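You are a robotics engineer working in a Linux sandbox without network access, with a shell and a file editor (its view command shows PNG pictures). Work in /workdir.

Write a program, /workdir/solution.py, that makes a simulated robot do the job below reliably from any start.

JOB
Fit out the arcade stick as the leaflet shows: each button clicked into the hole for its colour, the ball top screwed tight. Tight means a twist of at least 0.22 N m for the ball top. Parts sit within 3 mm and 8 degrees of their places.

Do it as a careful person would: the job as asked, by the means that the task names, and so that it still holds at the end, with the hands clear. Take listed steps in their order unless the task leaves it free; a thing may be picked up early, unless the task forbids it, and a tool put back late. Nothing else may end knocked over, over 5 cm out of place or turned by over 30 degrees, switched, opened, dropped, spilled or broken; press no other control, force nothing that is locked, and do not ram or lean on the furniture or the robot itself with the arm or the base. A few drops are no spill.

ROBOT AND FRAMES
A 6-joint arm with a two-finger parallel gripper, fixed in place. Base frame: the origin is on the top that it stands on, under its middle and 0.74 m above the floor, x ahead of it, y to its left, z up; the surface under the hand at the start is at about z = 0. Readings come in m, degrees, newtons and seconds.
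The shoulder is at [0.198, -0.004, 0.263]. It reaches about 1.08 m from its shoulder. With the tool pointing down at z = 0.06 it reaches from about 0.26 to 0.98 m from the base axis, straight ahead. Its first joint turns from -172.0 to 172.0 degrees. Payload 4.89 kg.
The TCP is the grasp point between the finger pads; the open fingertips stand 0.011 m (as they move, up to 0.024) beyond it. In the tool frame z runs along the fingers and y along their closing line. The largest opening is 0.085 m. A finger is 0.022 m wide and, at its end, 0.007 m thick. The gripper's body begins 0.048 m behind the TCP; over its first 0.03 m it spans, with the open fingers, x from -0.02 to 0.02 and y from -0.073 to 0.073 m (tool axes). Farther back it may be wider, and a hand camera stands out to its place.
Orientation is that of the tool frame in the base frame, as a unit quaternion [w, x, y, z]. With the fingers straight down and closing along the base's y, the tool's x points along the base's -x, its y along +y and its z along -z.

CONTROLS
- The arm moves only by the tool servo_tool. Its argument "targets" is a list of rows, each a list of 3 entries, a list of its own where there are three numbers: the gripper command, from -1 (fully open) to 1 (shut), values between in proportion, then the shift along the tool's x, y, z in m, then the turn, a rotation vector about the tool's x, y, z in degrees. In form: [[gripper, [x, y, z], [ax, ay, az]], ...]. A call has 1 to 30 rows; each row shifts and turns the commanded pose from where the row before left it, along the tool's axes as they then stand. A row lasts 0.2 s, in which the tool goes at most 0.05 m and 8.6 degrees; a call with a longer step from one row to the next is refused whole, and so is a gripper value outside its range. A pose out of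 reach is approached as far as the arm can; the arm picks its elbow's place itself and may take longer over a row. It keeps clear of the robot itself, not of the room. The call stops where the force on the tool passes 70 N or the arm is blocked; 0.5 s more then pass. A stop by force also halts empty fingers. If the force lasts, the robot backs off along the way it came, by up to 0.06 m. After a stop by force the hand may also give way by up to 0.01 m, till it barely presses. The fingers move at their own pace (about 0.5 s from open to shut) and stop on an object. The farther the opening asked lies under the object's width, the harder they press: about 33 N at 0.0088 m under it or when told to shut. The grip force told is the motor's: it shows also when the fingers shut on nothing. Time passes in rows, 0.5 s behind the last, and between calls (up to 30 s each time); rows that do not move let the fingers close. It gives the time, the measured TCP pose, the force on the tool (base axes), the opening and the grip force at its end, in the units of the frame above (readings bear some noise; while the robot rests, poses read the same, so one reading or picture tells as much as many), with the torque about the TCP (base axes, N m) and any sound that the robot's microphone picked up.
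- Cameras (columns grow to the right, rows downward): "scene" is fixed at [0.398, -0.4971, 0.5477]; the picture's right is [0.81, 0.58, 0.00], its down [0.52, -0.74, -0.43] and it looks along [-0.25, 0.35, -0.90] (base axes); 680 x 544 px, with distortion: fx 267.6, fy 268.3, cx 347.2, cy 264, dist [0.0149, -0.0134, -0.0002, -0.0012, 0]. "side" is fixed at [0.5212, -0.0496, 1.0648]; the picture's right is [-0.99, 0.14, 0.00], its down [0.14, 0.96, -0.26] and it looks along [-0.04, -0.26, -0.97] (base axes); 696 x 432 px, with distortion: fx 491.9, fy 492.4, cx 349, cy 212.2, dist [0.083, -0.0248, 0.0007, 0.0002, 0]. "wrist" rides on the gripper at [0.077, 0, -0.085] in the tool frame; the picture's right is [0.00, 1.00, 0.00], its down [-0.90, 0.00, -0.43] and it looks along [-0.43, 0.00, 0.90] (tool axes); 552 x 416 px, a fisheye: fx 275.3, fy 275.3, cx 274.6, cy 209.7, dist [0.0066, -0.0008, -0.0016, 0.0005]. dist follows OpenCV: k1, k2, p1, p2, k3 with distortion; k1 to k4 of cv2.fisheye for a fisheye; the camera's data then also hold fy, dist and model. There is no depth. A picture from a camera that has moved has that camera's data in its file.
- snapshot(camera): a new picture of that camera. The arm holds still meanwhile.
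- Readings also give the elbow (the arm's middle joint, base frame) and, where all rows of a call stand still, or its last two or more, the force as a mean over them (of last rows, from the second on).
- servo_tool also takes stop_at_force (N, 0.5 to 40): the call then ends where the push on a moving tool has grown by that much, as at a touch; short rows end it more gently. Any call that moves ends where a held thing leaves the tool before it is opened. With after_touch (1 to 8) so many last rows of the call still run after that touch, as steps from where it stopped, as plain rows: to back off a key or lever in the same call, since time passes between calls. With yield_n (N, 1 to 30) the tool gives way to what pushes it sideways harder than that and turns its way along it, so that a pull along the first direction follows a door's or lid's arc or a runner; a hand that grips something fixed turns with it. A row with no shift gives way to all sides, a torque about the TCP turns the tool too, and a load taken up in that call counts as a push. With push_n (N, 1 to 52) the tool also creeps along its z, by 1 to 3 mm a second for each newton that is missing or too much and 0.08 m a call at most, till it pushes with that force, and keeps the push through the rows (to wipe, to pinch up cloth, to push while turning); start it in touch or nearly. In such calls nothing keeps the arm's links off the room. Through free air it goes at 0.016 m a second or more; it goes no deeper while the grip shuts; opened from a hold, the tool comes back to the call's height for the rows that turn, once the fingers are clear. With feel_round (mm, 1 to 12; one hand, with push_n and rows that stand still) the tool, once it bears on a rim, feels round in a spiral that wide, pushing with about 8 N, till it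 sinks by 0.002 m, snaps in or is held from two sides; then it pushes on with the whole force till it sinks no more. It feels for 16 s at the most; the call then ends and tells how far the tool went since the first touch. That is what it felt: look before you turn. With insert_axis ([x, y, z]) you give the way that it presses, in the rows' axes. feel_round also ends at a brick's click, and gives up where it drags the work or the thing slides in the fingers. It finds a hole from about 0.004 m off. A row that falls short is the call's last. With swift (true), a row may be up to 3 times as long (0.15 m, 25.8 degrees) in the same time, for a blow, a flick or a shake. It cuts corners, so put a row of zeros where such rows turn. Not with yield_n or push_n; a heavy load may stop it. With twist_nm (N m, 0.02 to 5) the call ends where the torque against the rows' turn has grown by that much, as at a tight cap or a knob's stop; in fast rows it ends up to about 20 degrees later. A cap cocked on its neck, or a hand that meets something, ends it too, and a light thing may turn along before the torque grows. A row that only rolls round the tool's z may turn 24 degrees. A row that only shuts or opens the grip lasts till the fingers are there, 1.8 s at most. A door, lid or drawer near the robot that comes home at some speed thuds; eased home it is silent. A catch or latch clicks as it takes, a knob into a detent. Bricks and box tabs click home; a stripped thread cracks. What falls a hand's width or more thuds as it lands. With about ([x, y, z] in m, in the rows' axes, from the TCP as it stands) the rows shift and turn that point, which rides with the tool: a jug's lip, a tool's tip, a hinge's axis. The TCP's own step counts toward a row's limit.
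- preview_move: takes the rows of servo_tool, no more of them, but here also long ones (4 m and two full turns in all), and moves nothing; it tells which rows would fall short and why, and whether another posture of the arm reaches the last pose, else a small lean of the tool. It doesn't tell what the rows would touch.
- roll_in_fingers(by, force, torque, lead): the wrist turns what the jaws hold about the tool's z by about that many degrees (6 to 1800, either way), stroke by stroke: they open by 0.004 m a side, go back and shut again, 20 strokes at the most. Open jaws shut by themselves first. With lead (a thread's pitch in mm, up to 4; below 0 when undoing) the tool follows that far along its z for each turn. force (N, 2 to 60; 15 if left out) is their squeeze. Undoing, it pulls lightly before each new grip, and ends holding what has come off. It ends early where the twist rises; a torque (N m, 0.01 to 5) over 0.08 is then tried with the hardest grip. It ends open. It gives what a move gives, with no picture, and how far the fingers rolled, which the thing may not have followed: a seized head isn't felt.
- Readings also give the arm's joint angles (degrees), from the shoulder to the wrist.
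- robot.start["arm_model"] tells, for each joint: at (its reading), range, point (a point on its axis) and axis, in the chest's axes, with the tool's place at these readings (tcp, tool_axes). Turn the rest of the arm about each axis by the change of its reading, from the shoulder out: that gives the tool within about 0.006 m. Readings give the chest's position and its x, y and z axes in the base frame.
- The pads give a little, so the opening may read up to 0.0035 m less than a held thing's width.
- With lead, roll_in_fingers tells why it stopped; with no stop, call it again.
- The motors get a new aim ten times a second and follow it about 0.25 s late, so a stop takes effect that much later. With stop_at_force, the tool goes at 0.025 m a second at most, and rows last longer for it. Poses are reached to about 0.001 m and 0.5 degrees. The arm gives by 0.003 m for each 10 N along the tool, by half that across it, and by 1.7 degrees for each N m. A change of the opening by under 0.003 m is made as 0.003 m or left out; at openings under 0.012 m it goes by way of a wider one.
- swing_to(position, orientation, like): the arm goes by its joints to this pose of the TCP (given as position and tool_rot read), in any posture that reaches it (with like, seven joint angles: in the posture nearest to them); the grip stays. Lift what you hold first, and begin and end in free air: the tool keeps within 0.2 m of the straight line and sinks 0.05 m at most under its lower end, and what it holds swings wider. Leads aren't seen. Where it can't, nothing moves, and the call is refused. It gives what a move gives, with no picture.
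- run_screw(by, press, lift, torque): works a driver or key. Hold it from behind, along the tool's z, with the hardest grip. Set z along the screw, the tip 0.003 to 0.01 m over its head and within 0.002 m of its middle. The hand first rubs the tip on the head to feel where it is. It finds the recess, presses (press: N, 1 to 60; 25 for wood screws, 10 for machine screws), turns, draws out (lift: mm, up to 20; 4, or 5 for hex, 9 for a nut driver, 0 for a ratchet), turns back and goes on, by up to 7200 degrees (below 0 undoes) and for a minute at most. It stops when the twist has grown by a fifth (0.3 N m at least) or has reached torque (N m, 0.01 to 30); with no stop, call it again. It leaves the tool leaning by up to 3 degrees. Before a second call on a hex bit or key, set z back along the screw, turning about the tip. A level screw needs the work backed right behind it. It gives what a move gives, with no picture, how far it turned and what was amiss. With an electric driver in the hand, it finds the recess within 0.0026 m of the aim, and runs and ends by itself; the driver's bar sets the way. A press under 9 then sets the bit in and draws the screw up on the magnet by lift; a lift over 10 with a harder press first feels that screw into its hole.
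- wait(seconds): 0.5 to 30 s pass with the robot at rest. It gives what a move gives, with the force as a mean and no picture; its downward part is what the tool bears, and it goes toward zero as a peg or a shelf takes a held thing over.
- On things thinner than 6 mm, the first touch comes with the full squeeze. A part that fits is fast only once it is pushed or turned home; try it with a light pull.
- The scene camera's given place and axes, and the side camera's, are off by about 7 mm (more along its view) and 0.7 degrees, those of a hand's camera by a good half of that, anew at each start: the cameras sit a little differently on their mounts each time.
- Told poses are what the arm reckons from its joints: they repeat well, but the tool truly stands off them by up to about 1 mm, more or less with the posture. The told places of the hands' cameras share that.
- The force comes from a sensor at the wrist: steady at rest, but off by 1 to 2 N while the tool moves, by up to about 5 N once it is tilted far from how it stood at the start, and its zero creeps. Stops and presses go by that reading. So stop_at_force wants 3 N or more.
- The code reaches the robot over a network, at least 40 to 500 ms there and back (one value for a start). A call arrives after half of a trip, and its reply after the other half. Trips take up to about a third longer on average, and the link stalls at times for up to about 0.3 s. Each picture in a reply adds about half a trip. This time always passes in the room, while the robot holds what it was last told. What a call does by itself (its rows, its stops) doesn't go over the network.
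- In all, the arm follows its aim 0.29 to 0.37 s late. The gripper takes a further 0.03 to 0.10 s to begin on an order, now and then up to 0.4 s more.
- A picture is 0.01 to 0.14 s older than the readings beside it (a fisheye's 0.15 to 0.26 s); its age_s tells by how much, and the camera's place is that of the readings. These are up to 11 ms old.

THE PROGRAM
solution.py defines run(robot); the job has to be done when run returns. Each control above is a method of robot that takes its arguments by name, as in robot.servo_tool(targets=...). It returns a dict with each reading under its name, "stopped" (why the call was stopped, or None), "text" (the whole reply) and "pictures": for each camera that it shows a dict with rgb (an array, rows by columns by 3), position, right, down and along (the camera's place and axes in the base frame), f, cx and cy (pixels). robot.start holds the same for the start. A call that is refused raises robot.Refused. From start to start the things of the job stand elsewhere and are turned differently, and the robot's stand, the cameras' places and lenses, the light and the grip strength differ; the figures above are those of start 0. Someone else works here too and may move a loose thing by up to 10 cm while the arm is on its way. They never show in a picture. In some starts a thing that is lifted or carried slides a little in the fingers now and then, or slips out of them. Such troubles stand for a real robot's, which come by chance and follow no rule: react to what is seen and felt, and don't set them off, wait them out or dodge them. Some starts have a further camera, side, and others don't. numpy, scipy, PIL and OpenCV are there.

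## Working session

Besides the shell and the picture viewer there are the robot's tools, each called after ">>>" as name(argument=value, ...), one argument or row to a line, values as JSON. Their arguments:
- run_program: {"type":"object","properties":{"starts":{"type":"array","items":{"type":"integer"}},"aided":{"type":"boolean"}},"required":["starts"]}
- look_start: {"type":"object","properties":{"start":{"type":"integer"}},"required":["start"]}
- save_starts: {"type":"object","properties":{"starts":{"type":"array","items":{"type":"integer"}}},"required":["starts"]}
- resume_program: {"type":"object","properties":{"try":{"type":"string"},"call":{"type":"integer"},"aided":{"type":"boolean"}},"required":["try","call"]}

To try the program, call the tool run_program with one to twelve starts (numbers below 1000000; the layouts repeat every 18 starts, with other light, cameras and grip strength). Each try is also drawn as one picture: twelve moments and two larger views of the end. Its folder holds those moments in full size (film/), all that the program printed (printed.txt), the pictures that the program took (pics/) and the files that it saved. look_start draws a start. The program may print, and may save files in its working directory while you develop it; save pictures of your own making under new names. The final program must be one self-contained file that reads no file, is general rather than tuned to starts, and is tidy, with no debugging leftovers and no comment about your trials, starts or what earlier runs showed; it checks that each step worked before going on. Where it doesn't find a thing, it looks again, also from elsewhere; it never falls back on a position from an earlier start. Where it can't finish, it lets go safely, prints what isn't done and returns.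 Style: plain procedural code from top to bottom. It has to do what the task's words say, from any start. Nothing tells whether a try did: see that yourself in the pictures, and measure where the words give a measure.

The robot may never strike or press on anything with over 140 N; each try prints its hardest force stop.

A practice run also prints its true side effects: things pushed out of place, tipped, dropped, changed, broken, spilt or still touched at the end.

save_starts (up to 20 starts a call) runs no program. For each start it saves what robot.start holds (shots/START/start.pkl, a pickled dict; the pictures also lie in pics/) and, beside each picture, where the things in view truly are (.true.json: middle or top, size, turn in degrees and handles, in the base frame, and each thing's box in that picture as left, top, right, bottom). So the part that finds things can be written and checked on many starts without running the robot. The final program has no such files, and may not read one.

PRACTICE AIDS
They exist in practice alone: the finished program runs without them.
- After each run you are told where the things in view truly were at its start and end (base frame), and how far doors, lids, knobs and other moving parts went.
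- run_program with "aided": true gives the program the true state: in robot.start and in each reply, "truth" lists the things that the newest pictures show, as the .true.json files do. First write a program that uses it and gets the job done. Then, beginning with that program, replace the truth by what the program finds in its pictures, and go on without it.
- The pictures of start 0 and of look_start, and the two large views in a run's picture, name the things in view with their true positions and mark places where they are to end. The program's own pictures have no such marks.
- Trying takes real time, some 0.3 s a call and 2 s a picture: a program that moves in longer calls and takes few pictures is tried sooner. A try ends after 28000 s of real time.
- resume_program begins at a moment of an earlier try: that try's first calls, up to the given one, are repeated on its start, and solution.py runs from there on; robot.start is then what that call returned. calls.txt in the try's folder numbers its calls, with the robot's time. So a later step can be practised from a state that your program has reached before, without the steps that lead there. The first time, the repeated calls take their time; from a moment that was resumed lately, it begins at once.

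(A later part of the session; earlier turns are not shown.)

```bash
cd /workdir && cat src/1_const* src/6_parts*
```

```text
"""Fits out the arcade stick: back row of buttons, front row, shaft sleeve, dust washer, ball top.

Lengths are in metres. The kit frame has its origin on the table under the middle of the case,
x toward the buttons' end of the case, y toward the leaflet and z up.
"""
from types import SimpleNamespace

import cv2
import numpy as np
from scipy.optimize import least_squares
from scipy.spatial.transform import Rotation

UP = np.array([0.0, 0.0, 1.0])

# The kit, in the kit frame. The holes are listed in the leaflet's order.
MAT_Z, RAIL_Z, PANEL_Z = 0.008, 0.023, 0.060
BOARD_HALF, CASE_HALF, RAIL_WIDTH = (0.350, 0.145), (0.154, 0.104), 0.012
HOLE_COLOURS = ["white", "yellow", "orange", "red", "white", "green", "teal", "blue"]
HOLES = np.array([[113.75, 22.75, 60], [77.25, 29.75, 60], [40.75, 29.75, 60], [4.25, 15.75, 60],
                  [106.75, -17.25, 60], [70.25, -10.25, 60], [33.75, -10.25, 60], [-2.75, -24.25, 60]]) / 1000
HOLE_RADIUS = 0.0152
SHAFT = np.array([-0.085, -0.0022, PANEL_Z])
SHAFT_HEIGHT = 0.039
STUDS = [(-0.280, 0.0, 0.012, 0.019), (-0.225, 0.075, 0.003, 0.018), (-0.225, -0.075, 0.003, 0.018)]  # x, y, radius, top

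# What stands behind the board, for the arm to keep clear of, and the places to look down on when searching for parts.
LEAFLET_FOOT, LEAFLET_HALF, LEAFLET_TOP, LEAFLET_LEAN = 0.1635, 0.210, 0.265, np.radians(28)
WALL_Y = 0.385
NEAR_STATIONS = [(0.27, 0.03), (0.0, 0.03), (-0.25, 0.03)]
FAR_STATIONS = [(-0.42, 0.15), (-0.35, -0.20), (0.0, -0.22), (0.35, -0.20), (0.48, 0.0), (0.35, 0.22), (0.1, 0.12), (-0.1, 0.12)]

# What goes where, in the leaflet's order: kind, colour, and the place of the part's reference point once it is fitted.
STEPS = [("button", colour, hole + 0.002 * UP) for colour, hole in zip(HOLE_COLOURS, HOLES)]
STEPS += [("sleeve", "brass", SHAFT + 0.0145 * UP), ("washer", "white", SHAFT + 0.002 * UP), ("ball", "red", SHAFT + 0.044 * UP)]
TIGHT, THREAD_PITCH = 0.22, 1.0  # N m, mm

# The parts are solids of revolution, from `low` to `high` about a reference point and within `span` of it.
# `pieces` are their convex pieces as (radius, height) lists. The pads close on the axis at the height `grip`,
# which then lies one of `depths` behind the fingertips. A grasp may lean by `lean` degrees to fit the part at once.
BALL_RADIUS, WASHER_BORE, BUTTON_BODY = 0.0175, 0.0073, 0.0293
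SHAPES = {
    "button": SimpleNamespace(radius=0.0165, low=-0.024, high=0.007, span=0.027, grip=0.0, depths=(0.005, 0.003), lean=20, pieces=[
        [(0.0120, -0.0239), (0.0146, -0.0206), (0.0147, -0.0010)],
        [(0.0165, -0.0010), (0.0165, 0.0011), (0.0155, 0.0021)],
        [(0.0122, 0.0020), (0.0122, 0.0051), (0.0095, 0.0067), (0.0040, 0.0071)]]),
    "sleeve": SimpleNamespace(radius=0.007, low=-0.0145, high=0.0145, span=0.016, grip=0.007, depths=(0.006, 0.003), lean=0, pieces=[
        [(0.0064, -0.0146), (0.0064, 0.0146)]]),
    "washer": SimpleNamespace(radius=0.019, low=-0.002, high=0.0, span=0.019, grip=-0.001, depths=(0.004,), lean=20, pieces=[
        [(0.019, -0.0002), (0.019, 0.0)]]),
    "ball": SimpleNamespace(radius=0.0175, low=-0.0152, high=0.0175, span=0.0175, grip=0.0, depths=(0.009, 0.005), lean=0, pieces=[
        [(BALL_RADIUS * np.cos(a), BALL_RADIUS * np.sin(a)) for a in np.radians(np.arange(-85, 90, 10))]]),
}
SHAPES["head"] = SimpleNamespace(pieces=SHAPES["button"].pieces[1:])  # what shows of a button in its hole
# Hue, its spread and the least saturation of each colour but white.
HUES = {"red": (1, 14, 0.55), "orange": (25, 12, 0.62), "yellow": (50, 14, 0.58), "brass": (56, 15, 0.43),
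        "green": (119, 20, 0.40), "teal": (178, 18, 0.50), "blue": (224, 20, 0.48)}

# The robot.
SHOULDER = np.array([0.06, 0.0, 0.263])
UPPER_ARM, FOREARM, ARM_OFFSET, WRIST_LINK, HAND_LENGTH = 0.425, 0.392, 0.134, 0.100, 0.242
JOINT_LOW = np.radians([-160, -85, 14, -55, 20, -168])
JOINT_HIGH = np.radians([160, 105, 160, 260, 160, 168])
PLATE_MIDDLE, PLATE_HALF = np.array([0.022, -0.050, 0.085]), np.array([0.143, 0.172, 0.017])
MAST, FOOT_RADIUS = np.array([-0.08, -0.18, 0.0]), 0.120
EASY_REACH, FULL_REACH, FULL_OPENING = 0.84, 1.10, 0.085
STAND_OFF, FINGER_ROOM, NARROW_ROOM = 0.05, 0.011, 0.006


class Setback(Exception):
    """Something did not go as planned; the step may be begun again."""


# ---------------------------------------------------------------- geometry

def unit(v):
    return v / np.maximum(np.linalg.norm(v, axis=-1, keepdims=True), 1e-12)


def dot(a, b):
    return np.sum(a * b, axis=-1)


def turn(axis, degrees):
    """Rotation matrices about a unit axis."""
    return Rotation.from_rotvec(np.radians(degrees)[..., None] * np.asarray(axis)).as_matrix()


def angle_between(a, b):
    return np.degrees(np.arccos(np.clip(dot(a, b), -1, 1)))


def frame_along(axis):
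    """A rotation matrix whose z column is the given axis."""
    x = unit(np.cross([0.0, 1.0, 0.0] if abs(axis[1]) < 0.9 else [1.0, 0.0, 0.0], axis))
    return np.column_stack([x, np.cross(axis, x), axis])


def tool_axes(heading, pitch=0.0):
    """Tool pointing down, looking toward `heading`; at a pitch of 25 degrees its camera looks straight down."""
    return turn(UP, heading) @ np.diag([-1.0, 1.0, -1.0]) @ turn([0, 1, 0], pitch)


def circle(count):
    a = np.linspace(0, 2 * np.pi, count, endpoint=False)
    return np.column_stack([np.cos(a), np.sin(a), np.zeros(count)])


def from_kit(kit, points):
    return np.asarray(points) @ turn(UP, kit.heading).T + kit.origin


def to_kit(kit, points):
    return (np.asarray(points) - kit.origin) @ turn(UP, kit.heading)


# ---------------------------------------------------------------- measuring the loose parts

def likeness(view, colour):
    """An image that is near 1 where a view shows the colour."""
    if colour not in view.maps:
        hue, saturation, value = cv2.split(cv2.cvtColor(cv2.GaussianBlur(view.rgb, (0, 0), 0.7), cv2.COLOR_RGB2HSV))
        if colour == "white":
            like = ramp(saturation, 0.24, 0.14) * ramp(value, 0.12, 0.35)
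            brightest = cv2.dilate(cv2.blur(like * value * view.free, (5, 5)), np.ones((41, 41)))
            like *= 0.35 + 0.65 * ramp(value / (brightest + 1e-3), 0.65, 0.85)
        else:
            middle, width, least = HUES[colour]
            tint = ramp(np.abs((hue - middle + 180) % 360 - 180), width + 5, width - 4)
            like = tint * ramp(saturation, least - 0.08, least + 0.08) * ramp(value, 0.04, 0.1)
            brightest = cv2.dilate(cv2.blur(like * value, (3, 3)), np.ones((15, 15)))
            gloss = tint * ramp(saturation, 0.1, 0.2) * ramp(value / (brightest + 1e-3), 0.9, 1.05)
            like = np.maximum(like, gloss * ramp(cv2.blur(like, (11, 11)), 0.08, 0.16))
        view.maps[colour] = (like * view.free).astype(np.float32)
    return view.maps[colour]


def surface(kind, p, axis):
    """Points on each convex piece of a part."""
    return [p + np.vstack([radius * circle(40) + height * UP for radius, height in piece]) @ frame_along(axis).T
            for piece in SHAPES[kind].pieces]


def outline(view, kind, p, axis):
    """Points of a part that lie on its silhouette, their pixels, and the outward directions in the picture."""
    hulls = []
    for points in surface(kind, p, axis):
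        pixels = project(view, points)
        order = cv2.convexHull(pixels.astype(np.float32), returnPoints=False)[:, 0]
        order = np.append(order, order[0])
        sides = np.diff(pixels[order], axis=0)
        hulls.append((points[order], pixels[order], unit(sides[:, ::-1] * [1, -1]), np.linalg.norm(sides, axis=1)))
    found = []
    for hull in hulls:
        points, _, normals, lengths = hull
        place = np.interp(np.linspace(0, lengths.sum(), 64, endpoint=False), np.append(0, np.cumsum(lengths)), np.arange(len(points)))
        i = place.astype(int)
        points, normals = points[i] + (place - i)[:, None] * (points[i + 1] - points[i]), normals[i]
        pixels = project(view, points)
        outside = np.ones(len(pixels), bool)
        for other in hulls:
            if other is not hull:
                outside &= (pixels @ other[2].T - dot(other[1][:-1], other[2])).max(1) > 0.1
        found.append(np.hstack([points, pixels, normals])[outside])
    if kind == "washer":
        points = p + WASHER_BORE * circle(24) @ frame_along(axis).T
        pixels = project(view, points)
        found.append(np.hstack([points, pixels, unit(project(view, p) - pixels)]))
    return np.split(np.vstack(found), [3, 5], axis=1)


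def edge_evidence(view, colour, pixels, normals, reach):
    """Along each normal, in half pixels to either side: how much it looks like the part's edge, and how steep the light is."""
    steps = np.arange(-2 * reach - 6, 2 * reach + 7) / 2
    places = pixels[:, None] + steps[:, None] * normals[:, None]
    beside = normals[:, None, ::-1] * [1, -1]
    light = np.mean([sample(view.light, places + k * beside, smooth=True) for k in (-1, 0, 1)], axis=0).clip(0)
    shade = np.log(light + 0.01)
    change = shade[:, 7:-5] - shade[:, 5:-7]
    change = np.linalg.norm(change - 0.6 * change.mean(2, keepdims=True), axis=2)
    like = np.cumsum(sample(likeness(view, colour), places), axis=1)
    inner, outer = (like[:, 6:-6] - like[:, :-12]) / 6, (like[:, 11:-1] - like[:, 5:-7]) / 6
    evidence = 0.5 * (inner - outer) + change / (change + 0.12) * (1 - 0.7 * outer)
    steep = np.linalg.norm(light[:, 7:-5] - light[:, 5:-7], axis=2)
    return evidence, steep, sample(view.free, places).min(1) > 0.5


def peak_places(values):
    """For each row: where its peak lies, in pixels from the middle, and whether it lies inside the row."""
    top = values.argmax(1)
    i = np.clip(top, 1, values.shape[1] - 2)
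    before, peak, after = (values[np.arange(len(i)), i + k] for k in (-1, 0, 1))
    between = np.clip(0.5 * (after - before) / (2 * peak - before - after + 1e-9), -1, 1)
    return (i + between - values.shape[1] // 2) / 2, top == i


def fit_outline(views, kind, colour, p, axis, slack, frame=np.eye(3), reaches=(8, 6, 4, 3, 2, 2)):
    """Moves a part's model until its silhouettes lie on the edges in the views.

    `slack` tells how far it may be expected to shift along (m) and turn about (rad) the axes of `frame`.
    """
    moved = np.zeros(6)
    for reach in reaches:
        normal_matrix, pull = np.diag(1 / np.square(slack)), -moved / np.square(slack)
        for view in views:
            points, pixels, normals = outline(view, kind, p, axis)
            evidence, steep, seen = edge_evidence(view, colour, pixels, normals, reach)
            near = np.exp(-np.linspace(-1, 1, evidence.shape[1]) ** 2 / 3)
            miss, inside = peak_places(near * (evidence if reach > 2 else steep))
            weight = seen * inside * evidence.max(1).clip(0) ** 2 / (1 + (miss / (0.3 * reach)) ** 2) / 0.5
            motions = np.stack([0 * points + column for column in frame.T] + [np.cross(column, points - p) for column in frame.T])
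            slopes = dot(project(view, points + 1e-5 * motions) - pixels, normals) / 1e-5
            normal_matrix, pull = normal_matrix + (slopes * weight) @ slopes.T, pull + (slopes * weight) @ miss
        step = np.linalg.solve(normal_matrix, pull)
        moved += step
        p, axis = p + frame @ step[:3], Rotation.from_rotvec(frame @ step[3:]).apply(axis)
    scores = []
    for view in views:
        evidence, steep, seen = edge_evidence(view, colour, *outline(view, kind, p, axis)[1:], 2)
        agreement = evidence[:, 2:-2].max(1) / (1 + peak_places(steep)[0] ** 2)
        scores.append(agreement[seen].sum() / max(seen.sum(), 12))
    return SimpleNamespace(kind=kind, colour=colour, p=p, axis=axis, score=np.mean(scores), least=min(scores))


def floor_height(job, points):
    """The height of the table, the mat or the panel under points."""
    flat = np.abs(to_kit(job.kit, points)[..., :2])
    return job.kit.origin[2] + np.where((flat < CASE_HALF).all(-1), PANEL_Z, np.where((flat < BOARD_HALF).all(-1), MAT_Z, 0))


def clear_view(job, view, points):
    """For points: is nothing of the case or the leaflet in front of them, nor the leaflet right behind?"""
    eye, local = to_kit(job.kit, view.p), to_kit(job.kit, points)
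    fall = (local - eye) / np.maximum(eye[2] - local[..., 2:], 1e-3)
    at_panel = eye + fall * (eye[2] - PANEL_Z)
    behind_case = (local[..., 2] < PANEL_Z) & (np.abs(at_panel[..., :2]) < CASE_HALF).all(-1)
    heights = np.linspace(0, LEAFLET_TOP, 12)
    on_leaflet = np.min([leaflet_distance(job.leaflet, eye + fall * (eye[2] - z)) for z in heights if z < eye[2]], axis=0) < 0.002
    return ~behind_case & ~on_leaflet


def loose_patch(kind, colour, p, score):
    """A part, or what may be one, that has not been measured yet."""
    return SimpleNamespace(kind=kind, colour=colour, p=p, axis=UP, score=score, measured=False, fitted=False)


def find_blobs(job, views, colours, middle, half):
    """Patches of the colours, of about a part's size, in a square of the work top; the clearest first."""
    cell = 0.0025
    grid = plan_grid(middle, half + 0.035, cell)
    grid[..., 2] = floor_height(job, grid) + 0.018
    pixels = [project(view, grid) for view in views]
    weights = [sample(view.free, place) * clear_view(job, view, grid) * unit(view.p - grid)[..., 2].clip(0) ** 10
               / np.linalg.norm(view.p - grid, axis=-1) ** 4 for view, place in zip(views, pixels)]
    total = np.sum(weights, axis=0) + 1e-3
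    r = np.linalg.norm(plan_grid(np.zeros(3), 0.035, cell), axis=-1)
    blobs = []
    for colour in colours:
        seen = [weight * sample(likeness(view, colour), place) for view, place, weight in zip(views, pixels, weights)]
        plan = np.sum(seen, axis=0) / total
        kind = "sleeve" if colour == "brass" else "button"
        patterns = [(r < SHAPES[kind].radius, np.abs(r / SHAPES[kind].radius - 1.8) < 0.25)]
        if colour == "white":
            plan = ramp(plan, 0.2, 0.9)
            patterns.append((np.abs(r - 0.0135) < 0.005, (np.abs(r - 0.027) < 0.002) | (r < 0.005)))
        score = np.max([cv2.filter2D(plan, -1, on / on.sum() - 1.5 * off / off.sum()) for on, off in patterns], axis=0)
        score[(np.abs(grid - middle)[..., :2].max(-1) > half) | (np.linalg.norm(grid - SHOULDER, axis=-1) > FULL_REACH)] = 0
        while score.max() > 0.15:
            peak = np.unravel_index(score.argmax(), score.shape)
            blobs.append(loose_patch(kind, colour, grid[peak], score[peak]))
            score[np.linalg.norm(grid - grid[peak], axis=-1) < 0.027] = 0
    return sorted(blobs, key=lambda blob: -blob.score)


def overview(job, stations):
    """Pictures from high above places on the work top, given in the kit frame."""
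    set_opening(job, FULL_OPENING)
    views = [go_and_look(job, from_kit(job.kit, [x, y, 0]), (0.42, 0.36, 0.30), (20, 10, 35, 50)) for x, y in stations]
    if not any(views):
        raise Setback("the way to look from above was not free")
    return [view for view in views if view is not None]


def hides(part, blob):
    """May a patch be no more than a known part, seen in a neighbouring colour or by its gloss?"""
    hues = [HUES[colour][0] if colour in HUES else 360 for colour in (part.colour, blob.colour)]
    return np.linalg.norm((blob.p - part.p)[:2]) < 0.022 and (not part.fitted or abs(hues[0] - hues[1]) < 35)


def list_parts(job, views, half=0.5):
    """Lists the loose parts anew from overviews: of each colour the clearest patches, as many as are still wanted.

    The other patches are kept as doubts.
    """
    job.parts, job.doubts, job.listed_at = [part for part in job.parts if part.fitted], [], job.reading["time_s"]
    wanted = [colour for _, colour, _ in STEPS[len(job.parts):]]
    blobs = find_blobs(job, views, set(wanted), job.kit.origin, half)
    for blob in blobs:
        blob.score *= 0.7 ** sum(np.linalg.norm(blob.p - place) < 0.04 for place in job.in_vain)
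    for blob in sorted(blobs, key=lambda blob: -blob.score):
        if not any(hides(part, blob) for part in job.parts):
            if blob.colour in wanted:
                wanted.remove(blob.colour)
                job.parts.append(blob)
            else:
                job.doubts.append(blob)
    print("listed", [(part.colour, part.p.round(3), round(float(part.score), 2)) for part in job.parts if not part.fitted])  # DEV


def survey(job, stations, half=0.5):
    views = overview(job, stations)
    find_leaflet(job, views[:3])
    list_parts(job, views, half)


def likely_poses(job, kind, middle):
    """Ways in which a part may rest with its middle about here, as (middle, axis). A button may also lie cocked in a hole."""
    axes = {"button": [UP, -UP, *circle(8)], "sleeve": [UP, *circle(12)[:6]], "washer": [UP, *unit(circle(6) + 1.4 * UP)], "ball": []}
    poses = [(middle, axis) for axis in axes[kind]]
    for hole in from_kit(job.kit, HOLES):
        if kind == "button" and np.linalg.norm(hole - middle) < 0.03:
            poses += [(hole + 0.009 * UP + 0.003 * side, unit(side + UP)) for side in circle(8)]
    return poses


def best_fits(job, views, part, middle):
    """Fits of each kind of part with this colour, in each way it may rest, to a patch; the best first."""
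    fits = []
    for kind in {kind for kind, own, _ in STEPS if own == part.colour}:
        shape = SHAPES[kind]
        for start, axis, give in [(middle, UP, 1e-5)] + [(*pose, 0.5) for pose in likely_poses(job, kind, middle)]:
            fit = fit_outline(views, kind, part.colour, start - (shape.low + shape.high) / 2 * axis, axis, [0.01] * 3 + [give] * 3,
                              reaches=(12, 9, 6, 4, 3, 2, 2))
            if kind in ("sleeve", "washer") and fit.axis[2] < 0:
                fit.axis = -fit.axis
            if give < 0.1 or angle_between(fit.axis, UP) > 7:
                gap = room_distance(job, np.vstack(surface(kind, fit.p, fit.axis)), job.parts).min()
                in_hole = np.linalg.norm(from_kit(job.kit, HOLES) - fit.p, axis=1).min() < 0.022
                rests_on_floor = kind in ("button", "sleeve") and not in_hole
                fit.score += 0.04 * (give < 0.1) - 0.1 * ramp(abs(gap), 0.0015, 0.004) * rests_on_floor
                fits.append(fit)
    return sorted(fits, key=lambda fit: -fit.score)


def bore_direction(views, centre):
    """The direction of the ball's threaded hole, seen as a dark spot, and how clear the spot is."""
    count = 3000
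    z, a = np.linspace(-1, 1, count), np.arange(count) * np.pi * (3 - np.sqrt(5))
    directions = np.column_stack([np.sqrt(1 - z * z) * np.cos(a), np.sqrt(1 - z * z) * np.sin(a), z])
    pattern = np.vstack([0.0015 * circle(6), 0.0055 * circle(12)]) - SHAPES["ball"].low * UP
    points = centre + np.array([pattern @ frame_along(direction).T for direction in directions])
    contrast, weight = np.zeros(count), np.zeros(count)
    for view in views:
        pixels = project(view, points)
        red = np.log(sample(view.rgb[..., 0], pixels) + 0.03)
        facing = ramp(directions @ unit(view.p - centre), 0.35, 0.6) * sample(view.free, pixels).min(1)
        contrast += facing * (np.percentile(red[:, 6:], 20, axis=1) - red[:, :6].mean(1))
        weight += facing
    contrast /= np.maximum(weight, 0.7)
    return directions[contrast.argmax()], contrast.max()


def crossing(eyes, points):
    """The point nearest to the lines from the eyes through the points."""
    across = [np.eye(3) - np.outer(way, way) + 0.003 * np.eye(3) for way in unit(np.subtract(points, eyes))]
    return np.linalg.solve(sum(across), sum(matrix @ point for matrix, point in zip(across, points)))


def measure(job, part):
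    """Looks at a part from two or more sides to learn its kind, place and axis. Tells whether it is there."""
    set_opening(job, FULL_OPENING)
    tried, views, patches, best = [], [], [], None
    while len(tried) < (5 if views else 1):
        pitches = (-30, -10, 5, 25, 45) if best is not None and best.kind == "ball" else (-10, 5, 25, 45, -30, 70)
        view = go_and_look(job, part.p, (0.19, 0.23, 0.28), pitches, tried, (part,))
        if view is None:
            break
        tried.append(view)
        blobs = [blob for blob in find_blobs(job, [view], [part.colour], part.p, 0.03)
                 if not any(other.fitted and hides(other, blob) for other in job.parts)]
        if not blobs:
            continue
        views.append(view)
        patches.append(blobs[0].p)
        if len(views) == 1:
            part.p, part.measured = blobs[0].p, False
            continue
        fits = best_fits(job, views, part, crossing([view.p for view in views], patches))
        best = fits[0]
        rivals = [fit.score for fit in fits if fit.kind != best.kind or angle_between(fit.axis, best.axis) > 25]
        sure = best.least > 0.5 and best.score > max(rivals, default=0) + 0.08
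        if best.kind == "ball":
            bore, clearness = bore_direction(views, best.p)
            raised = best.p[2] + SHAPES["ball"].low - floor_height(job, best.p)
            print("ball", raised, bore, clearness)  # DEV
            if clearness > 0.25:
                best.axis = -bore
            elif raised > 0.0015 or job.ball_in_doubt:
                best.axis = unit((best.p - SHOULDER) * [-1, -1, 0])
            sure = sure and len(views) > 2 and (clearness > 0.25 or raised < 0.0009)
        if sure or best.score < 0.3 or len(views) == 4:
            break
    print("measure", part.colour, len(views), best and (best.kind, best.p, best.axis, np.round([best.least] + [fit.score for fit in fits[:3]], 2)))  # DEV
    if best is None or best.score < 0.5 or best.least < 0.3:
        return False
    part.kind, part.p, part.axis, part.measured = best.kind, best.p, best.axis, True
    return True


def find_part(job, kind, colour):
    """A loose part of this kind and colour, freshly measured; one that lies on the panel comes first. Searches ever more widely."""
    for stations, half, doubts in (([], 0, 0), (NEAR_STATIONS, 0.5, 2), (NEAR_STATIONS + FAR_STATIONS, 0.7, 6)):
        if stations:
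            survey(job, stations, half)
        listed = [part for part in job.parts if part.colour == colour and not part.fitted and (part.kind == kind or not part.measured)]
        listed.sort(key=lambda part: (part.p[2] < PANEL_Z, not part.measured, (to_kit(job.kit, part.p)[0] > 0) != (kind == "button")))
        for part in listed + [blob for blob in job.doubts if blob.colour == colour][:doubts]:
            found = measure(job, part)
            job.parts = [other for other in job.parts if other.fitted or np.linalg.norm(other.p - part.p) > 0.018] + found * [part]
            if found and part.kind == kind:
                return part
            if not found:
                job.in_vain.append(part.p)
                if not stations:
                    break
    raise Setback(f"no {colour} {kind} was found")
```

```bash
cd /workdir && cat src/7_hand* src/8_fit*
```

```text
# ---------------------------------------------------------------- taking and setting down

def make_hold(kind, **changes):
    """A way to hold a part. The pads close to `width` on the point of its axis at `height`, which then lies `depth`
    behind the fingertips and `aside` from their middle. The tool leans from the axis by `lean` and is rolled by `roll`."""
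    shape = SHAPES[kind]
    usual = dict(width=2 * shape.radius, height=shape.grip, depth=shape.depths[0], aside=0, lean=0, roll=0, cost=0)
    return SimpleNamespace(**{**usual, **changes})


def ways_to_hold(kind):
    """The holds for a kind of part. A flat washer is taken with the pads' corners, feeling down from just above it."""
    shape = SHAPES[kind]
    leans = [0, *np.outer([10, 20, 30, 42, 54, 66, 78, 90, 105, 120, 135], [1, -1]).ravel()]
    holds = [make_hold(kind, lean=lean) for lean in leans]
    if kind == "washer":
        return holds + [make_hold(kind, lean=lean, depth=-0.001, aside=-np.sign(lean) * aside, cost=cost)
                        for lean in (20, -20) for aside, cost in ((0.011, 50), (0.008, 300))]
    holds += [make_hold(kind, lean=lean, depth=shape.depths[1], cost=30) for lean in leans]
    holds += [make_hold(kind, lean=lean, depth=0.003, aside=aside, cost=50) for lean in leans for aside in (0.006, -0.006)]
    if kind != "ball":
        holds += [make_hold(kind, lean=90, roll=roll, width=shape.high - shape.low, height=(shape.high + shape.low) / 2,
                            depth=0.004, aside=aside, cost=40 + 20 * bool(aside))
                  for roll in (90, -90) for aside in (0, 0.007, -0.007)]
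    if kind == "button":
        holds += [make_hold(kind, lean=lean, width=BUTTON_BODY, height=-0.014, cost=20) for lean in (*leans[-8:], 150, -150)]
    return holds


def rough_holds(kind):
    """Holds that take a roundish part as if it were a ball, only to move it into the open."""
    return [make_hold(kind, lean=lean, height=0, depth=0.007, aside=aside, cost=300 + 30 * bool(aside))
            for lean in range(-72, 73, 12) for aside in (0, 0.006, -0.006)]


def hold_poses(hold, p, frames):
    """Tool poses that hold a part at p; `frames` have the part's axis as z, and as y the line that the tool leans about."""
    axes = frames @ tool_axes(0, hold.lean) @ turn(UP, hold.roll)
    return p + hold.height * frames[..., 2] - axes @ [hold.aside, 0, tip_reach(hold.width) - hold.depth], axes


def stroke_gap(job, width, p, axes, ignore, room=FINGER_ROOM):
    """Clearance of the fingers, open and closed on a part, at tool poses, and of the open hand on its way there."""
    gap = clearance(job, p, axes, width, ignore)
    for back in (0, 0.015, 0.03, STAND_OFF):
        free = gap > 0
        gap[free] = np.minimum(gap[free], clearance(job, p[free] - back * axes[free, :, 2], axes[free], width + room, ignore))
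    return gap


def tightness(gap):
    """A cost that grows as a clearance shrinks."""
    return np.where(gap > 0.0004, 60 * ramp(gap, 0.003, 0) + 25 * ramp(gap, 0.008, 0), np.inf)


def distrust(job, p, axes):
    """A cost for tool poses that are much like those at which this step has already gone wrong."""
    cost = np.zeros(len(p))
    for old_p, old_axes in job.failed:
        turned_alike = (axes[..., 2] @ old_axes[:, 2] > 0.85) & (np.abs(axes[..., 1] @ old_axes[:, 1]) > 0.9)
        cost += 100 * (turned_alike & (np.linalg.norm(p - old_p, axis=1) < 0.02))
    return cost


def resting_places(job, part, tilt):
    """Free places on the panel or the mat for a part with this tilt, as (reference point, cost).

    A part that stands has to be in reach of the upright hand there.
    """
    shape = SHAPES[part.kind]
    height = {0: -shape.low}.get(tilt, shape.radius)
    on_panel = [(x, y) for x in (-0.12, -0.05) for y in (-0.06, 0.06)] + [(0.03, -0.075), (0.10, -0.07)]
    on_mat = [(s * x, y) for s in (-1, 1) for x in (0.21, 0.25, 0.29) for y in (-0.09, -0.045, 0, 0.045, 0.09)]
    spots = from_kit(job.kit, np.column_stack([on_panel + on_mat, np.zeros(len(on_panel + on_mat))]))
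    spots[:, 2] = floor_height(job, spots)
    rings = spots[:, None] + np.vstack([r * circle(12) for r in (0, 0.012, 0.024, 0.036)]) + 0.008 * UP
    free = room_distance(job, rings, (part,)).min(1) > 0.0065
    free &= np.linalg.norm((spots - SHOULDER)[:, :2], axis=1) < EASY_REACH
    for i in np.flatnonzero(free & (tilt == 0)):
        poses = hold_poses(make_hold(part.kind), spots[i] + height * UP, turn(UP, np.arange(0, 360, 30)))
        free[i] = clearance(job, *poses, 2 * shape.radius + FINGER_ROOM, (part,)).max() > 0.005 or part.kind == "washer"
    panel_cost = 5 if tilt == 0 else 60
    places = [(spot + height * UP, panel_cost * (i < len(on_panel)) + 10 * np.linalg.norm(spot - part.p))
              for i, spot in enumerate(spots) if free[i]]
    return sorted(places, key=lambda place: place[1])[:12]


def plan_release(job, part, hold, places, tilt, wrist):
    """The best tool pose to hold the part at one of the places, tilted so, as (cost, p, axes).

    A part that is laid on its side has to lie so that it can be stood up next.
    """
    frames = turn(UP, np.arange(0, 360, 15)) @ turn([0, 1, 0], -np.copysign(tilt, hold.lean))
    next_hold = make_hold(part.kind, lean=np.copysign(54, hold.lean), depth=0.003, aside=np.copysign(0.006, hold.lean))
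    ignore = (part, "shaft") if len(places) == 1 else (part,)
    best = (np.inf, None, None)
    for place, cost in places:
        p, axes = hold_poses(hold, place, frames)
        q = joints_for(p, axes)
        cost = cost + tightness(stroke_gap(job, hold.width, p, axes, ignore)) + distrust(job, p, axes)
        cost += 0.01 * angle_between(axes[..., 2], -UP) ** 2
        cost += np.nan_to_num(2 * np.abs(q[:, 5] - wrist) + 20 * np.abs(np.cos(q[:, 4])))
        if tilt and cost.min() < best[0]:
            cost += np.minimum(0.5 * tightness(stroke_gap(job, next_hold.width, *hold_poses(next_hold, place, frames), (part,))), 100)
        if cost.min() < best[0]:
            best = (cost.min(), p[cost.argmin()], axes[cost.argmin()])
    return best


def release_point(kind, seat):
    """Where a part's reference point is when the hand lets go of it at its seat."""
    return seat + {"button": 0.0145, "sleeve": 0.001, "washer": 0.008, "ball": 0.007}[kind] * UP


def grasp_options(job, part, holds, point, axis):
    """For each hold, the best tool pose and finger opening to take a part as if it had this reference point and axis."""
    level = unit(np.cross(UP, axis + 1e-6))
    frames = np.column_stack([np.cross(level, axis), level, axis]) @ turn(UP, np.arange(0, 360, 10))
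    wrist = joints_for(job.p, job.axes)[5]
    options = []
    for hold in holds:
        p, axes = hold_poses(hold, point, frames)
        tool_tilt = angle_between(axes[..., 2], -UP)
        p, axes, tool_tilt = p[tool_tilt < 80], axes[tool_tilt < 80], tool_tilt[tool_tilt < 80]
        if len(p):
            wide, narrow = (tightness(stroke_gap(job, hold.width, p, axes, (part,), room)) for room in (FINGER_ROOM, NARROW_ROOM))
            cost = np.minimum(wide, narrow + 20) + distrust(job, p, axes) + hold.cost + 0.5 * abs(hold.lean) + 0.01 * tool_tilt ** 2
            cost += np.nan_to_num(2 * np.abs(joints_for(p, axes)[:, 5] - wrist)) + 40 * np.abs(axes[:, 2, 1])
            i = cost.argmin()
            options.append(SimpleNamespace(cost=cost[i], hold=hold, axis=axis, p=p[i], axes=axes[i],
                                           opening=hold.width + (FINGER_ROOM if wide[i] < narrow[i] + 20 else NARROW_ROOM)))
    return options


def best_plan(job, part, options, seat):
    """The grasp and the release that go best together: at the seat if the hold allows it, else at a resting place."""
    lying = {"button": 84, "sleeve": 90, "washer": 0, "ball": 90}[part.kind]
    goals = [(extra, resting_places(job, part, tilt), tilt, False) for extra, tilt in ((60, 0), (250, lying))]
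    best = SimpleNamespace(cost=np.inf)
    for grasp in sorted(options, key=lambda option: option.cost):
        fits_at_once = seat is not None and abs(grasp.hold.lean) <= SHAPES[part.kind].lean
        for extra, places, tilt, direct in ([(0, [(release_point(part.kind, seat), 0)], 0, True)] if fits_at_once else []) + goals:
            if grasp.cost + extra < best.cost and abs(grasp.hold.lean) - tilt < 80:
                more, end_p, end_axes = plan_release(job, part, grasp.hold, places, tilt, joints_for(grasp.p, grasp.axes)[5])
                if grasp.cost + extra + more < best.cost:
                    best = SimpleNamespace(**vars(grasp), direct=direct, end_p=end_p, end_axes=end_axes)
                    best.cost += extra + more
    return best


def plan_move(job, part, seat):
    """How to take a part: so that it can go to its seat at once, else so that it can be set down more handily."""
    shape, holds = SHAPES[part.kind], ways_to_hold(part.kind)
    options = grasp_options(job, part, holds, part.p, part.axis)
    if part.kind == "sleeve" and part.axis[2] < 0.5:
        options += grasp_options(job, part, holds, part.p, -part.axis)
    plan = best_plan(job, part, options, seat)
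    if plan.cost > 600 and part.kind in ("button", "ball"):
        middle = part.p + (part.kind == "button") * (shape.low + shape.high) / 2 * part.axis
        rough = best_plan(job, part, grasp_options(job, part, rough_holds(part.kind), middle, UP), None)
        plan = rough if rough.cost < plan.cost else plan
    print("plan", part.kind, part.colour, np.round(plan.cost), np.isfinite(plan.cost) and (np.array(list(vars(plan.hold).values())), plan.direct, "open", round(plan.opening - plan.hold.width, 3), "tilt", angle_between(plan.axes[:, 2], -UP).round(), to_kit(job.kit, plan.end_p), angle_between(plan.end_axes[:, 2], -UP).round()))  # DEV
    if plan.cost == np.inf:
        raise Setback("no way was found to take the part")
    return plan


def holding(job):
    """Do the fingers press on something of about the held part's width?"""
    return job.reading["grip_force"] > 5 and -0.0045 < job.reading["opening"] - job.held.width < 0.004


def others_in_place(job, view, part):
    """Does a view show the part's loose neighbours where they are thought to be?"""
    for other in job.parts:
        near = other is not part and not other.fitted and np.linalg.norm(other.p - part.p) < 0.16 and other.score > 0.4
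        if near and in_sight(job, view.p[None], other.p, (other,))[0]:
            pixels = project(view, other.p + np.vstack([r * circle(8) for r in (0.003, 0.008, 0.014)]))[None]
            if sample(view.free, pixels).min() > 0.5 and sample(likeness(view, other.colour), pixels).mean() < 0.05:
                return False
    return True


def reach_for(job, part, plan):
    """Brings the open fingers round a part, after a last look that it and its neighbours have stayed put."""
    set_opening(job, plan.opening)
    if not travel(job, plan.p - STAND_OFF * plan.axes[:, 2], plan.axes):
        raise Setback("the way to the part was not free")
    view = look(job)
    seen = fit_outline([view], part.kind, part.colour, part.p, part.axis, [0.01, 0.01, 1e-4, 1e-5, 1e-5, 1e-5], reaches=(5, 3, 2, 2))
    print("before grasp", (seen.p - part.p) * 1e3, round(seen.score, 2))  # DEV
    if seen.score < 0.3 or np.linalg.norm(seen.p - part.p) > 0.003:
        raise Setback("the part has moved")
    if job.reading["time_s"] > job.listed_at + 45 and not others_in_place(job, view, part):
        survey(job, NEAR_STATIONS)
        raise Setback("another part has moved")
    goal, part.p = plan.p + seen.p - part.p, seen.p
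    aim_here(job)
    move_straight(job, goal - 0.034 * plan.axes[:, 2], plan.axes)
    if not feel_to(job, goal):
        raise Setback("the fingers met something")
    settle(job, goal, plan.axes)


def take(job, part, plan):
    """Takes hold of a part and lifts it."""
    reach_for(job, part, plan)
    squeezes = [0.010]
    if plan.hold.depth < 0:
        set_opening(job, 0.042)
        feel_to(job, job.aim_p - 0.007 * UP, 3.0)
        move_straight(job, job.aim_p - 0.002 * UP)
        squeezes = [0.001, 0.005]
    for squeeze in squeezes:
        set_opening(job, plan.hold.width - squeeze)
        stand_still(job, 2)
    job.held = part
    look(job)
    part.width, part.held_axis, part.taken_at = plan.hold.width, plan.axis @ plan.axes, (job.p, plan.axes)
    part.offset = (part.p - job.p) @ job.axes
    part.offset[1] = -plan.hold.height * part.held_axis[1]
    if not holding(job):
        job.held = None
        raise Setback("the grip is not on the part")
    rises = [0.05 * UP, -0.05 * plan.axes[:, 2]]
    ways = [line(job.p, plan.axes, job.p + rise, plan.axes, 0.01)[2:] for rise in rises]
    gaps = [way_gap(job, way, job.reading["opening"], (part,)).min() for way in ways]
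    if not move_straight(job, job.aim_p + rises[np.minimum(gaps, 0.004).argmax()], step=0.015) or not holding(job):
        raise Setback("the part was lost in lifting")


def held_point(job):
    return job.p + job.axes @ job.held.offset


def carry(job, p, axes):
    """Carries the held part to a tool pose."""
    if not travel(job, p, axes) or not holding(job):
        raise Setback("the part did not get there")


def let_go(job):
    """Opens the fingers and draws them back along the tool."""
    part = job.held
    part.p, part.axis, job.held = held_point(job), job.axes @ part.held_axis, None
    set_opening(job, part.width + 0.007)
    stand_still(job)
    move_straight(job, job.aim_p - STAND_OFF * job.aim_axes[:, 2], step=0.015)


def set_down(job, p, axes):
    """Lowers the held part until it rests, and lets go."""
    carry(job, p + 0.03 * UP, axes)
    aim_here(job)
    move_straight(job, p + 0.015 * UP, axes)
    feel_to(job, p - 0.006 * UP, 3.0)
    let_go(job)


def recover(job):
    """Gets the hand empty and into free air. A held part goes back to where it was taken from."""
    aim_here(job)
    if job.held is not None and holding(job):
        move_straight(job, job.p + 0.04 * UP, step=0.015)
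        try:
            set_down(job, *job.held.taken_at)
        except Setback:
            if holding(job):
                feel_to(job, job.aim_p - job.aim_p[2] * UP)
                let_go(job)
        job.held = None
    else:
        job.held = None
        set_opening(job, max(job.reading["opening"], 0.045))
        if job.kit is not None and clearance(job, job.p, job.axes, job.reading["opening"])[0] < 0.02:
            move_straight(job, job.aim_p - 0.04 * job.aim_axes[:, 2], step=0.015)


# ---------------------------------------------------------------- fitting the parts

def upright(axes):
    """The tool pointing straight down, with its fingers turned as they are."""
    return tool_axes(np.degrees(np.arctan2(-axes[0, 1], axes[1, 1])))


def line_up(job, point, axes):
    """Brings the held part's reference point, in free air, exactly to a point."""
    for gain in (1.0, 0.7, 0.7):
        aim_here(job)
        move_straight(job, job.p + gain * (point - axes @ job.held.offset - job.p), axes, step=0.015)
        look(job)
        print("line up", (held_point(job) - point) * 1e3)  # DEV
        if np.linalg.norm((held_point(job) - point)[:2]) < 0.0004:
            break
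    aim_here(job)


def lower_onto(job, plan, seat):
    """Carries the held part over its seat and lowers it there, feeling for the way if it catches."""
    kind = job.held.kind
    goal = release_point(kind, seat)
    entry = job.kit.origin[2] + PANEL_Z + SHAFT_HEIGHT * (kind != "button") - SHAPES[kind].low
    job.offered = True
    carry(job, plan.end_p + (entry + 0.025 - goal[2]) * UP, plan.end_axes)
    line_up(job, np.array([*goal[:2], entry + 0.005]), plan.end_axes)
    for _ in range(3):
        over = held_point(job)[2] - goal[2]
        move_straight(job, job.aim_p - over * UP, step=0.005, **({"stop_at_force": 5.0} if over > 0 else {}))
        print("lowered", (held_point(job) - goal) * 1e3, bool(job.stopped), job.reading["force"])  # DEV
        if not holding(job):
            raise Setback("the part was lost")
        if held_point(job)[2] < goal[2] + 0.0015:
            return
        stand_still(job, 2, push_n=6, feel_round=4, insert_axis=(-UP @ job.axes).tolist())
        print("felt round", (held_point(job) - goal) * 1e3, job.stopped)  # DEV
        aim_here(job)
    job.ball_in_doubt = kind == "ball"
    raise Setback("the part did not go home")


def height_over_seat(view, kind, colour, seat):
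    """How far above its seat a view shows a part; infinite if it is not there."""
    kind = "head" if kind == "button" else kind
    seen = fit_outline([view], kind, colour, seat, UP, [0.0007, 0.0007, 0.004, 1e-5, 1e-5, 1e-5], reaches=(8, 6, 4, 3, 2))
    inside = 0.7 * outline(view, kind, seen.p, UP)[1] + 0.3 * project(view, seen.p)
    filled = sample(likeness(view, colour), inside[None]).mean()
    print("seat", kind, colour, (seen.p - seat) * 1e3, round(seen.score, 2), round(filled, 2))  # DEV
    return seen.p[2] - seat[2] if seen.score > 0.4 and filled > 0.3 else np.inf


def is_seated(job, kind, colour, seat, tolerance):
    """Looks whether a part sits at its seat: from where the hand is, if it is above it, then from other sides."""
    set_opening(job, FULL_OPENING)
    views = [look(job)] if np.linalg.norm((job.p - seat)[:2]) < 0.04 else []
    while not any(height_over_seat(view, kind, colour, seat) < tolerance for view in views[-1:]):
        view = go_and_look(job, seat + 0.01 * UP, (0.19, 0.23), (-10, 5), views) if len(views) < 3 else None
        if view is None:
            return False
        views.append(view)
    return True


def bring(job, kind, colour, seat):
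    """Finds a part, stands it up or moves it into the open if need be, and lowers it onto its seat. It is still held then."""
    for _ in range(5):
        part = find_part(job, kind, colour)
        plan = plan_move(job, part, seat)
        at_stake = (plan.p, plan.axes)
        try:
            take(job, part, plan)
            at_stake = (plan.end_p, plan.end_axes)
            if plan.direct:
                lower_onto(job, plan, seat)
                return
            job.ball_in_doubt = False
            set_down(job, plan.end_p, plan.end_axes)
        except Setback:
            job.failed.append(at_stake)
            raise
    raise Setback("the part could not be stood up")


def over_seat(job, p, opening):
    """Takes the upright hand to a place above the panel, turning it no more than it has to."""
    set_opening(job, opening)
    for spin in (0, 30, -30, 60, -60, 90, -90, 180):
        axes = turn(UP, spin) @ upright(job.axes)
        if clearance(job, p, axes, opening)[0] > 0.003 and travel(job, p, axes):
            return
    raise Setback("the way to the seat was not free")


def click_in(job, colour, seat):
    """Presses a button in its hole with the shut fingertips until it clicks. One that stands proud counts as loose again."""
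    top = seat + (SHAPES["button"].high + tip_reach(0)) * UP
    over_seat(job, top + 0.03 * UP, 0)
    feel_to(job, top - 0.004 * UP)
    loose = job.p[2]
    if loose > top[2] + 0.008:
        move_straight(job, top + 0.05 * UP)
        job.offered = False
        job.parts.append(loose_patch("button", colour, seat + 0.012 * UP, 1.0))
        raise Setback("the button lies cocked in its hole")
    print("touch", (job.p - top) * 1e3)  # DEV
    for force in (20, 28, 36):
        feel_to(job, job.aim_p - 0.018 * UP, force)
        print("press", force, (job.p - top) * 1e3, job.heard.strip())  # DEV
        if "snap" in job.heard:
            break
    sunk = loose - job.p[2] > 0.0008 and job.p[2] < top[2] + 0.001
    move_straight(job, top + 0.04 * UP)
    if "snap" not in job.heard and not sunk:
        raise Setback("the button did not click")


def roll_ball(job, by, torque):
    """Turns the ball top on by strokes. Tells whether the twist rose to the torque."""
    note_reading(job, job.robot.roll_in_fingers(by=by, force=20, torque=torque, lead=THREAD_PITCH))
    print("rolled", job.p, job.reading["fingers rolled"], job.stopped)  # DEV
    job.grip = 1 - 2 * job.reading["opening"] / FULL_OPENING
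    aim_here(job)
    if "nothing" in str(job.stopped):
        raise Setback("the ball top is not in the fingers")
    return "torque asked" in str(job.stopped)


def screw_tight(job, seat):
    """Screws the ball top down the shaft until the twist stands well above the one asked for."""
    hold = (tip_reach(2 * BALL_RADIUS) - SHAPES["ball"].depths[0]) * UP
    if job.held is None:
        over_seat(job, seat + hold + STAND_OFF * UP, 2 * BALL_RADIUS + FINGER_ROOM)
        feel_to(job, seat + hold + 0.003 * UP)
    else:
        feel_to(job, job.aim_p - 0.006 * UP)
    job.held = None
    for torque in TIGHT * np.repeat([1.36, 1.15], [5, 2]):
        tight = roll_ball(job, 720, torque)
        settle(job, np.array([*seat[:2], job.p[2]]), upright(job.axes))
        if tight:
            roll_ball(job, 30, torque)
            break
    move_straight(job, job.aim_p + STAND_OFF * UP, step=0.015)
    if not tight or not is_seated(job, "ball", "red", seat, 0.002):
        raise Setback("the ball top did not come tight at the end of its thread")


def do_step(job, kind, colour, seat):
    """Fits one part, beginning again after a setback. Tells whether it is done."""
    job.heard, job.offered, job.failed = "", False, []
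    tolerance = {"button": 0.006, "sleeve": 0.0025, "washer": 0.0025, "ball": 0.009}[kind]
    for _ in range(12):
        print("\n==", kind, colour, job.reading["time_s"])  # DEV
        try:
            if not job.offered or not is_seated(job, kind, colour, seat, tolerance):
                bring(job, kind, colour, seat)
                if kind != "ball":
                    let_go(job)
                    if not is_seated(job, kind, colour, seat, tolerance):
                        raise Setback("the part is not at its seat")
            job.parts = [part for part in job.parts if part.fitted or np.linalg.norm((part.p - seat)[:2]) > 0.02]
            if kind == "button":
                click_in(job, colour, seat)
            if kind == "ball":
                screw_tight(job, seat)
            job.parts.append(SimpleNamespace(kind=kind, colour=colour, p=seat, axis=UP, measured=True, fitted=True))
            return True
        except (Setback, job.robot.Refused) as setback:
            print(f"The {colour} {kind}: {setback}.")
            print("SETBACK", job.stopped)  # DEV
            recover(job)
    return False


# ---------------------------------------------------------------- the job

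def start_job(robot):
    """The record of all that is known about the robot and the room."""
    job = SimpleNamespace(
        robot=robot, grip=-1.0, held=None, heard="", kit=None,
        leaflet=SimpleNamespace(origin=np.array([0, LEAFLET_FOOT, 0]), heading=0.0, half=LEAFLET_HALF + 0.1),
        parts=[], doubts=[], listed_at=0.0,
        in_vain=[],  # places where a closer look showed no part
        failed=[],  # tool poses at which the present step went wrong
        offered=False,  # the present step's part may already be at its seat
        ball_in_doubt=False)  # the ball top did not go onto the shaft the way it was held
    note_reading(job, robot.start)
    aim_here(job)
    wrist = robot.start["pictures"]["wrist"]
    job.mount = SimpleNamespace(eye=(np.array(wrist["position"]) - job.p) @ job.axes, gaze=np.array(wrist["along"]) @ job.axes,
                                offset=np.zeros(3), shift=np.zeros(3), spin=np.zeros(3))
    return job


def run(robot):
    job, done = start_job(robot), 0
    try:
        job.kit = find_case(job)
        views = overview(job, NEAR_STATIONS)
        find_leaflet(job, views)
        calibrate(job, views)
        find_leaflet(job, views)
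        list_parts(job, views)
        print(job.kit, job.mount, job.leaflet, sep="\n")  # DEV
        for kind, colour, seat in STEPS:
            if not do_step(job, kind, colour, from_kit(job.kit, seat)):
                break
            done += 1
    except (Setback, robot.Refused) as trouble:
        print(f"Stopped: {trouble}.")
        recover(job)
    if job.kit is not None:
        travel(job, *pose_aloft(job.p, job.axes, 0.3))
    for kind, colour, _ in STEPS[done:]:
        print(f"Not done: the {colour} {kind}.")
    if done == len(STEPS):
        print("All parts are fitted and the ball top is tight.")
```

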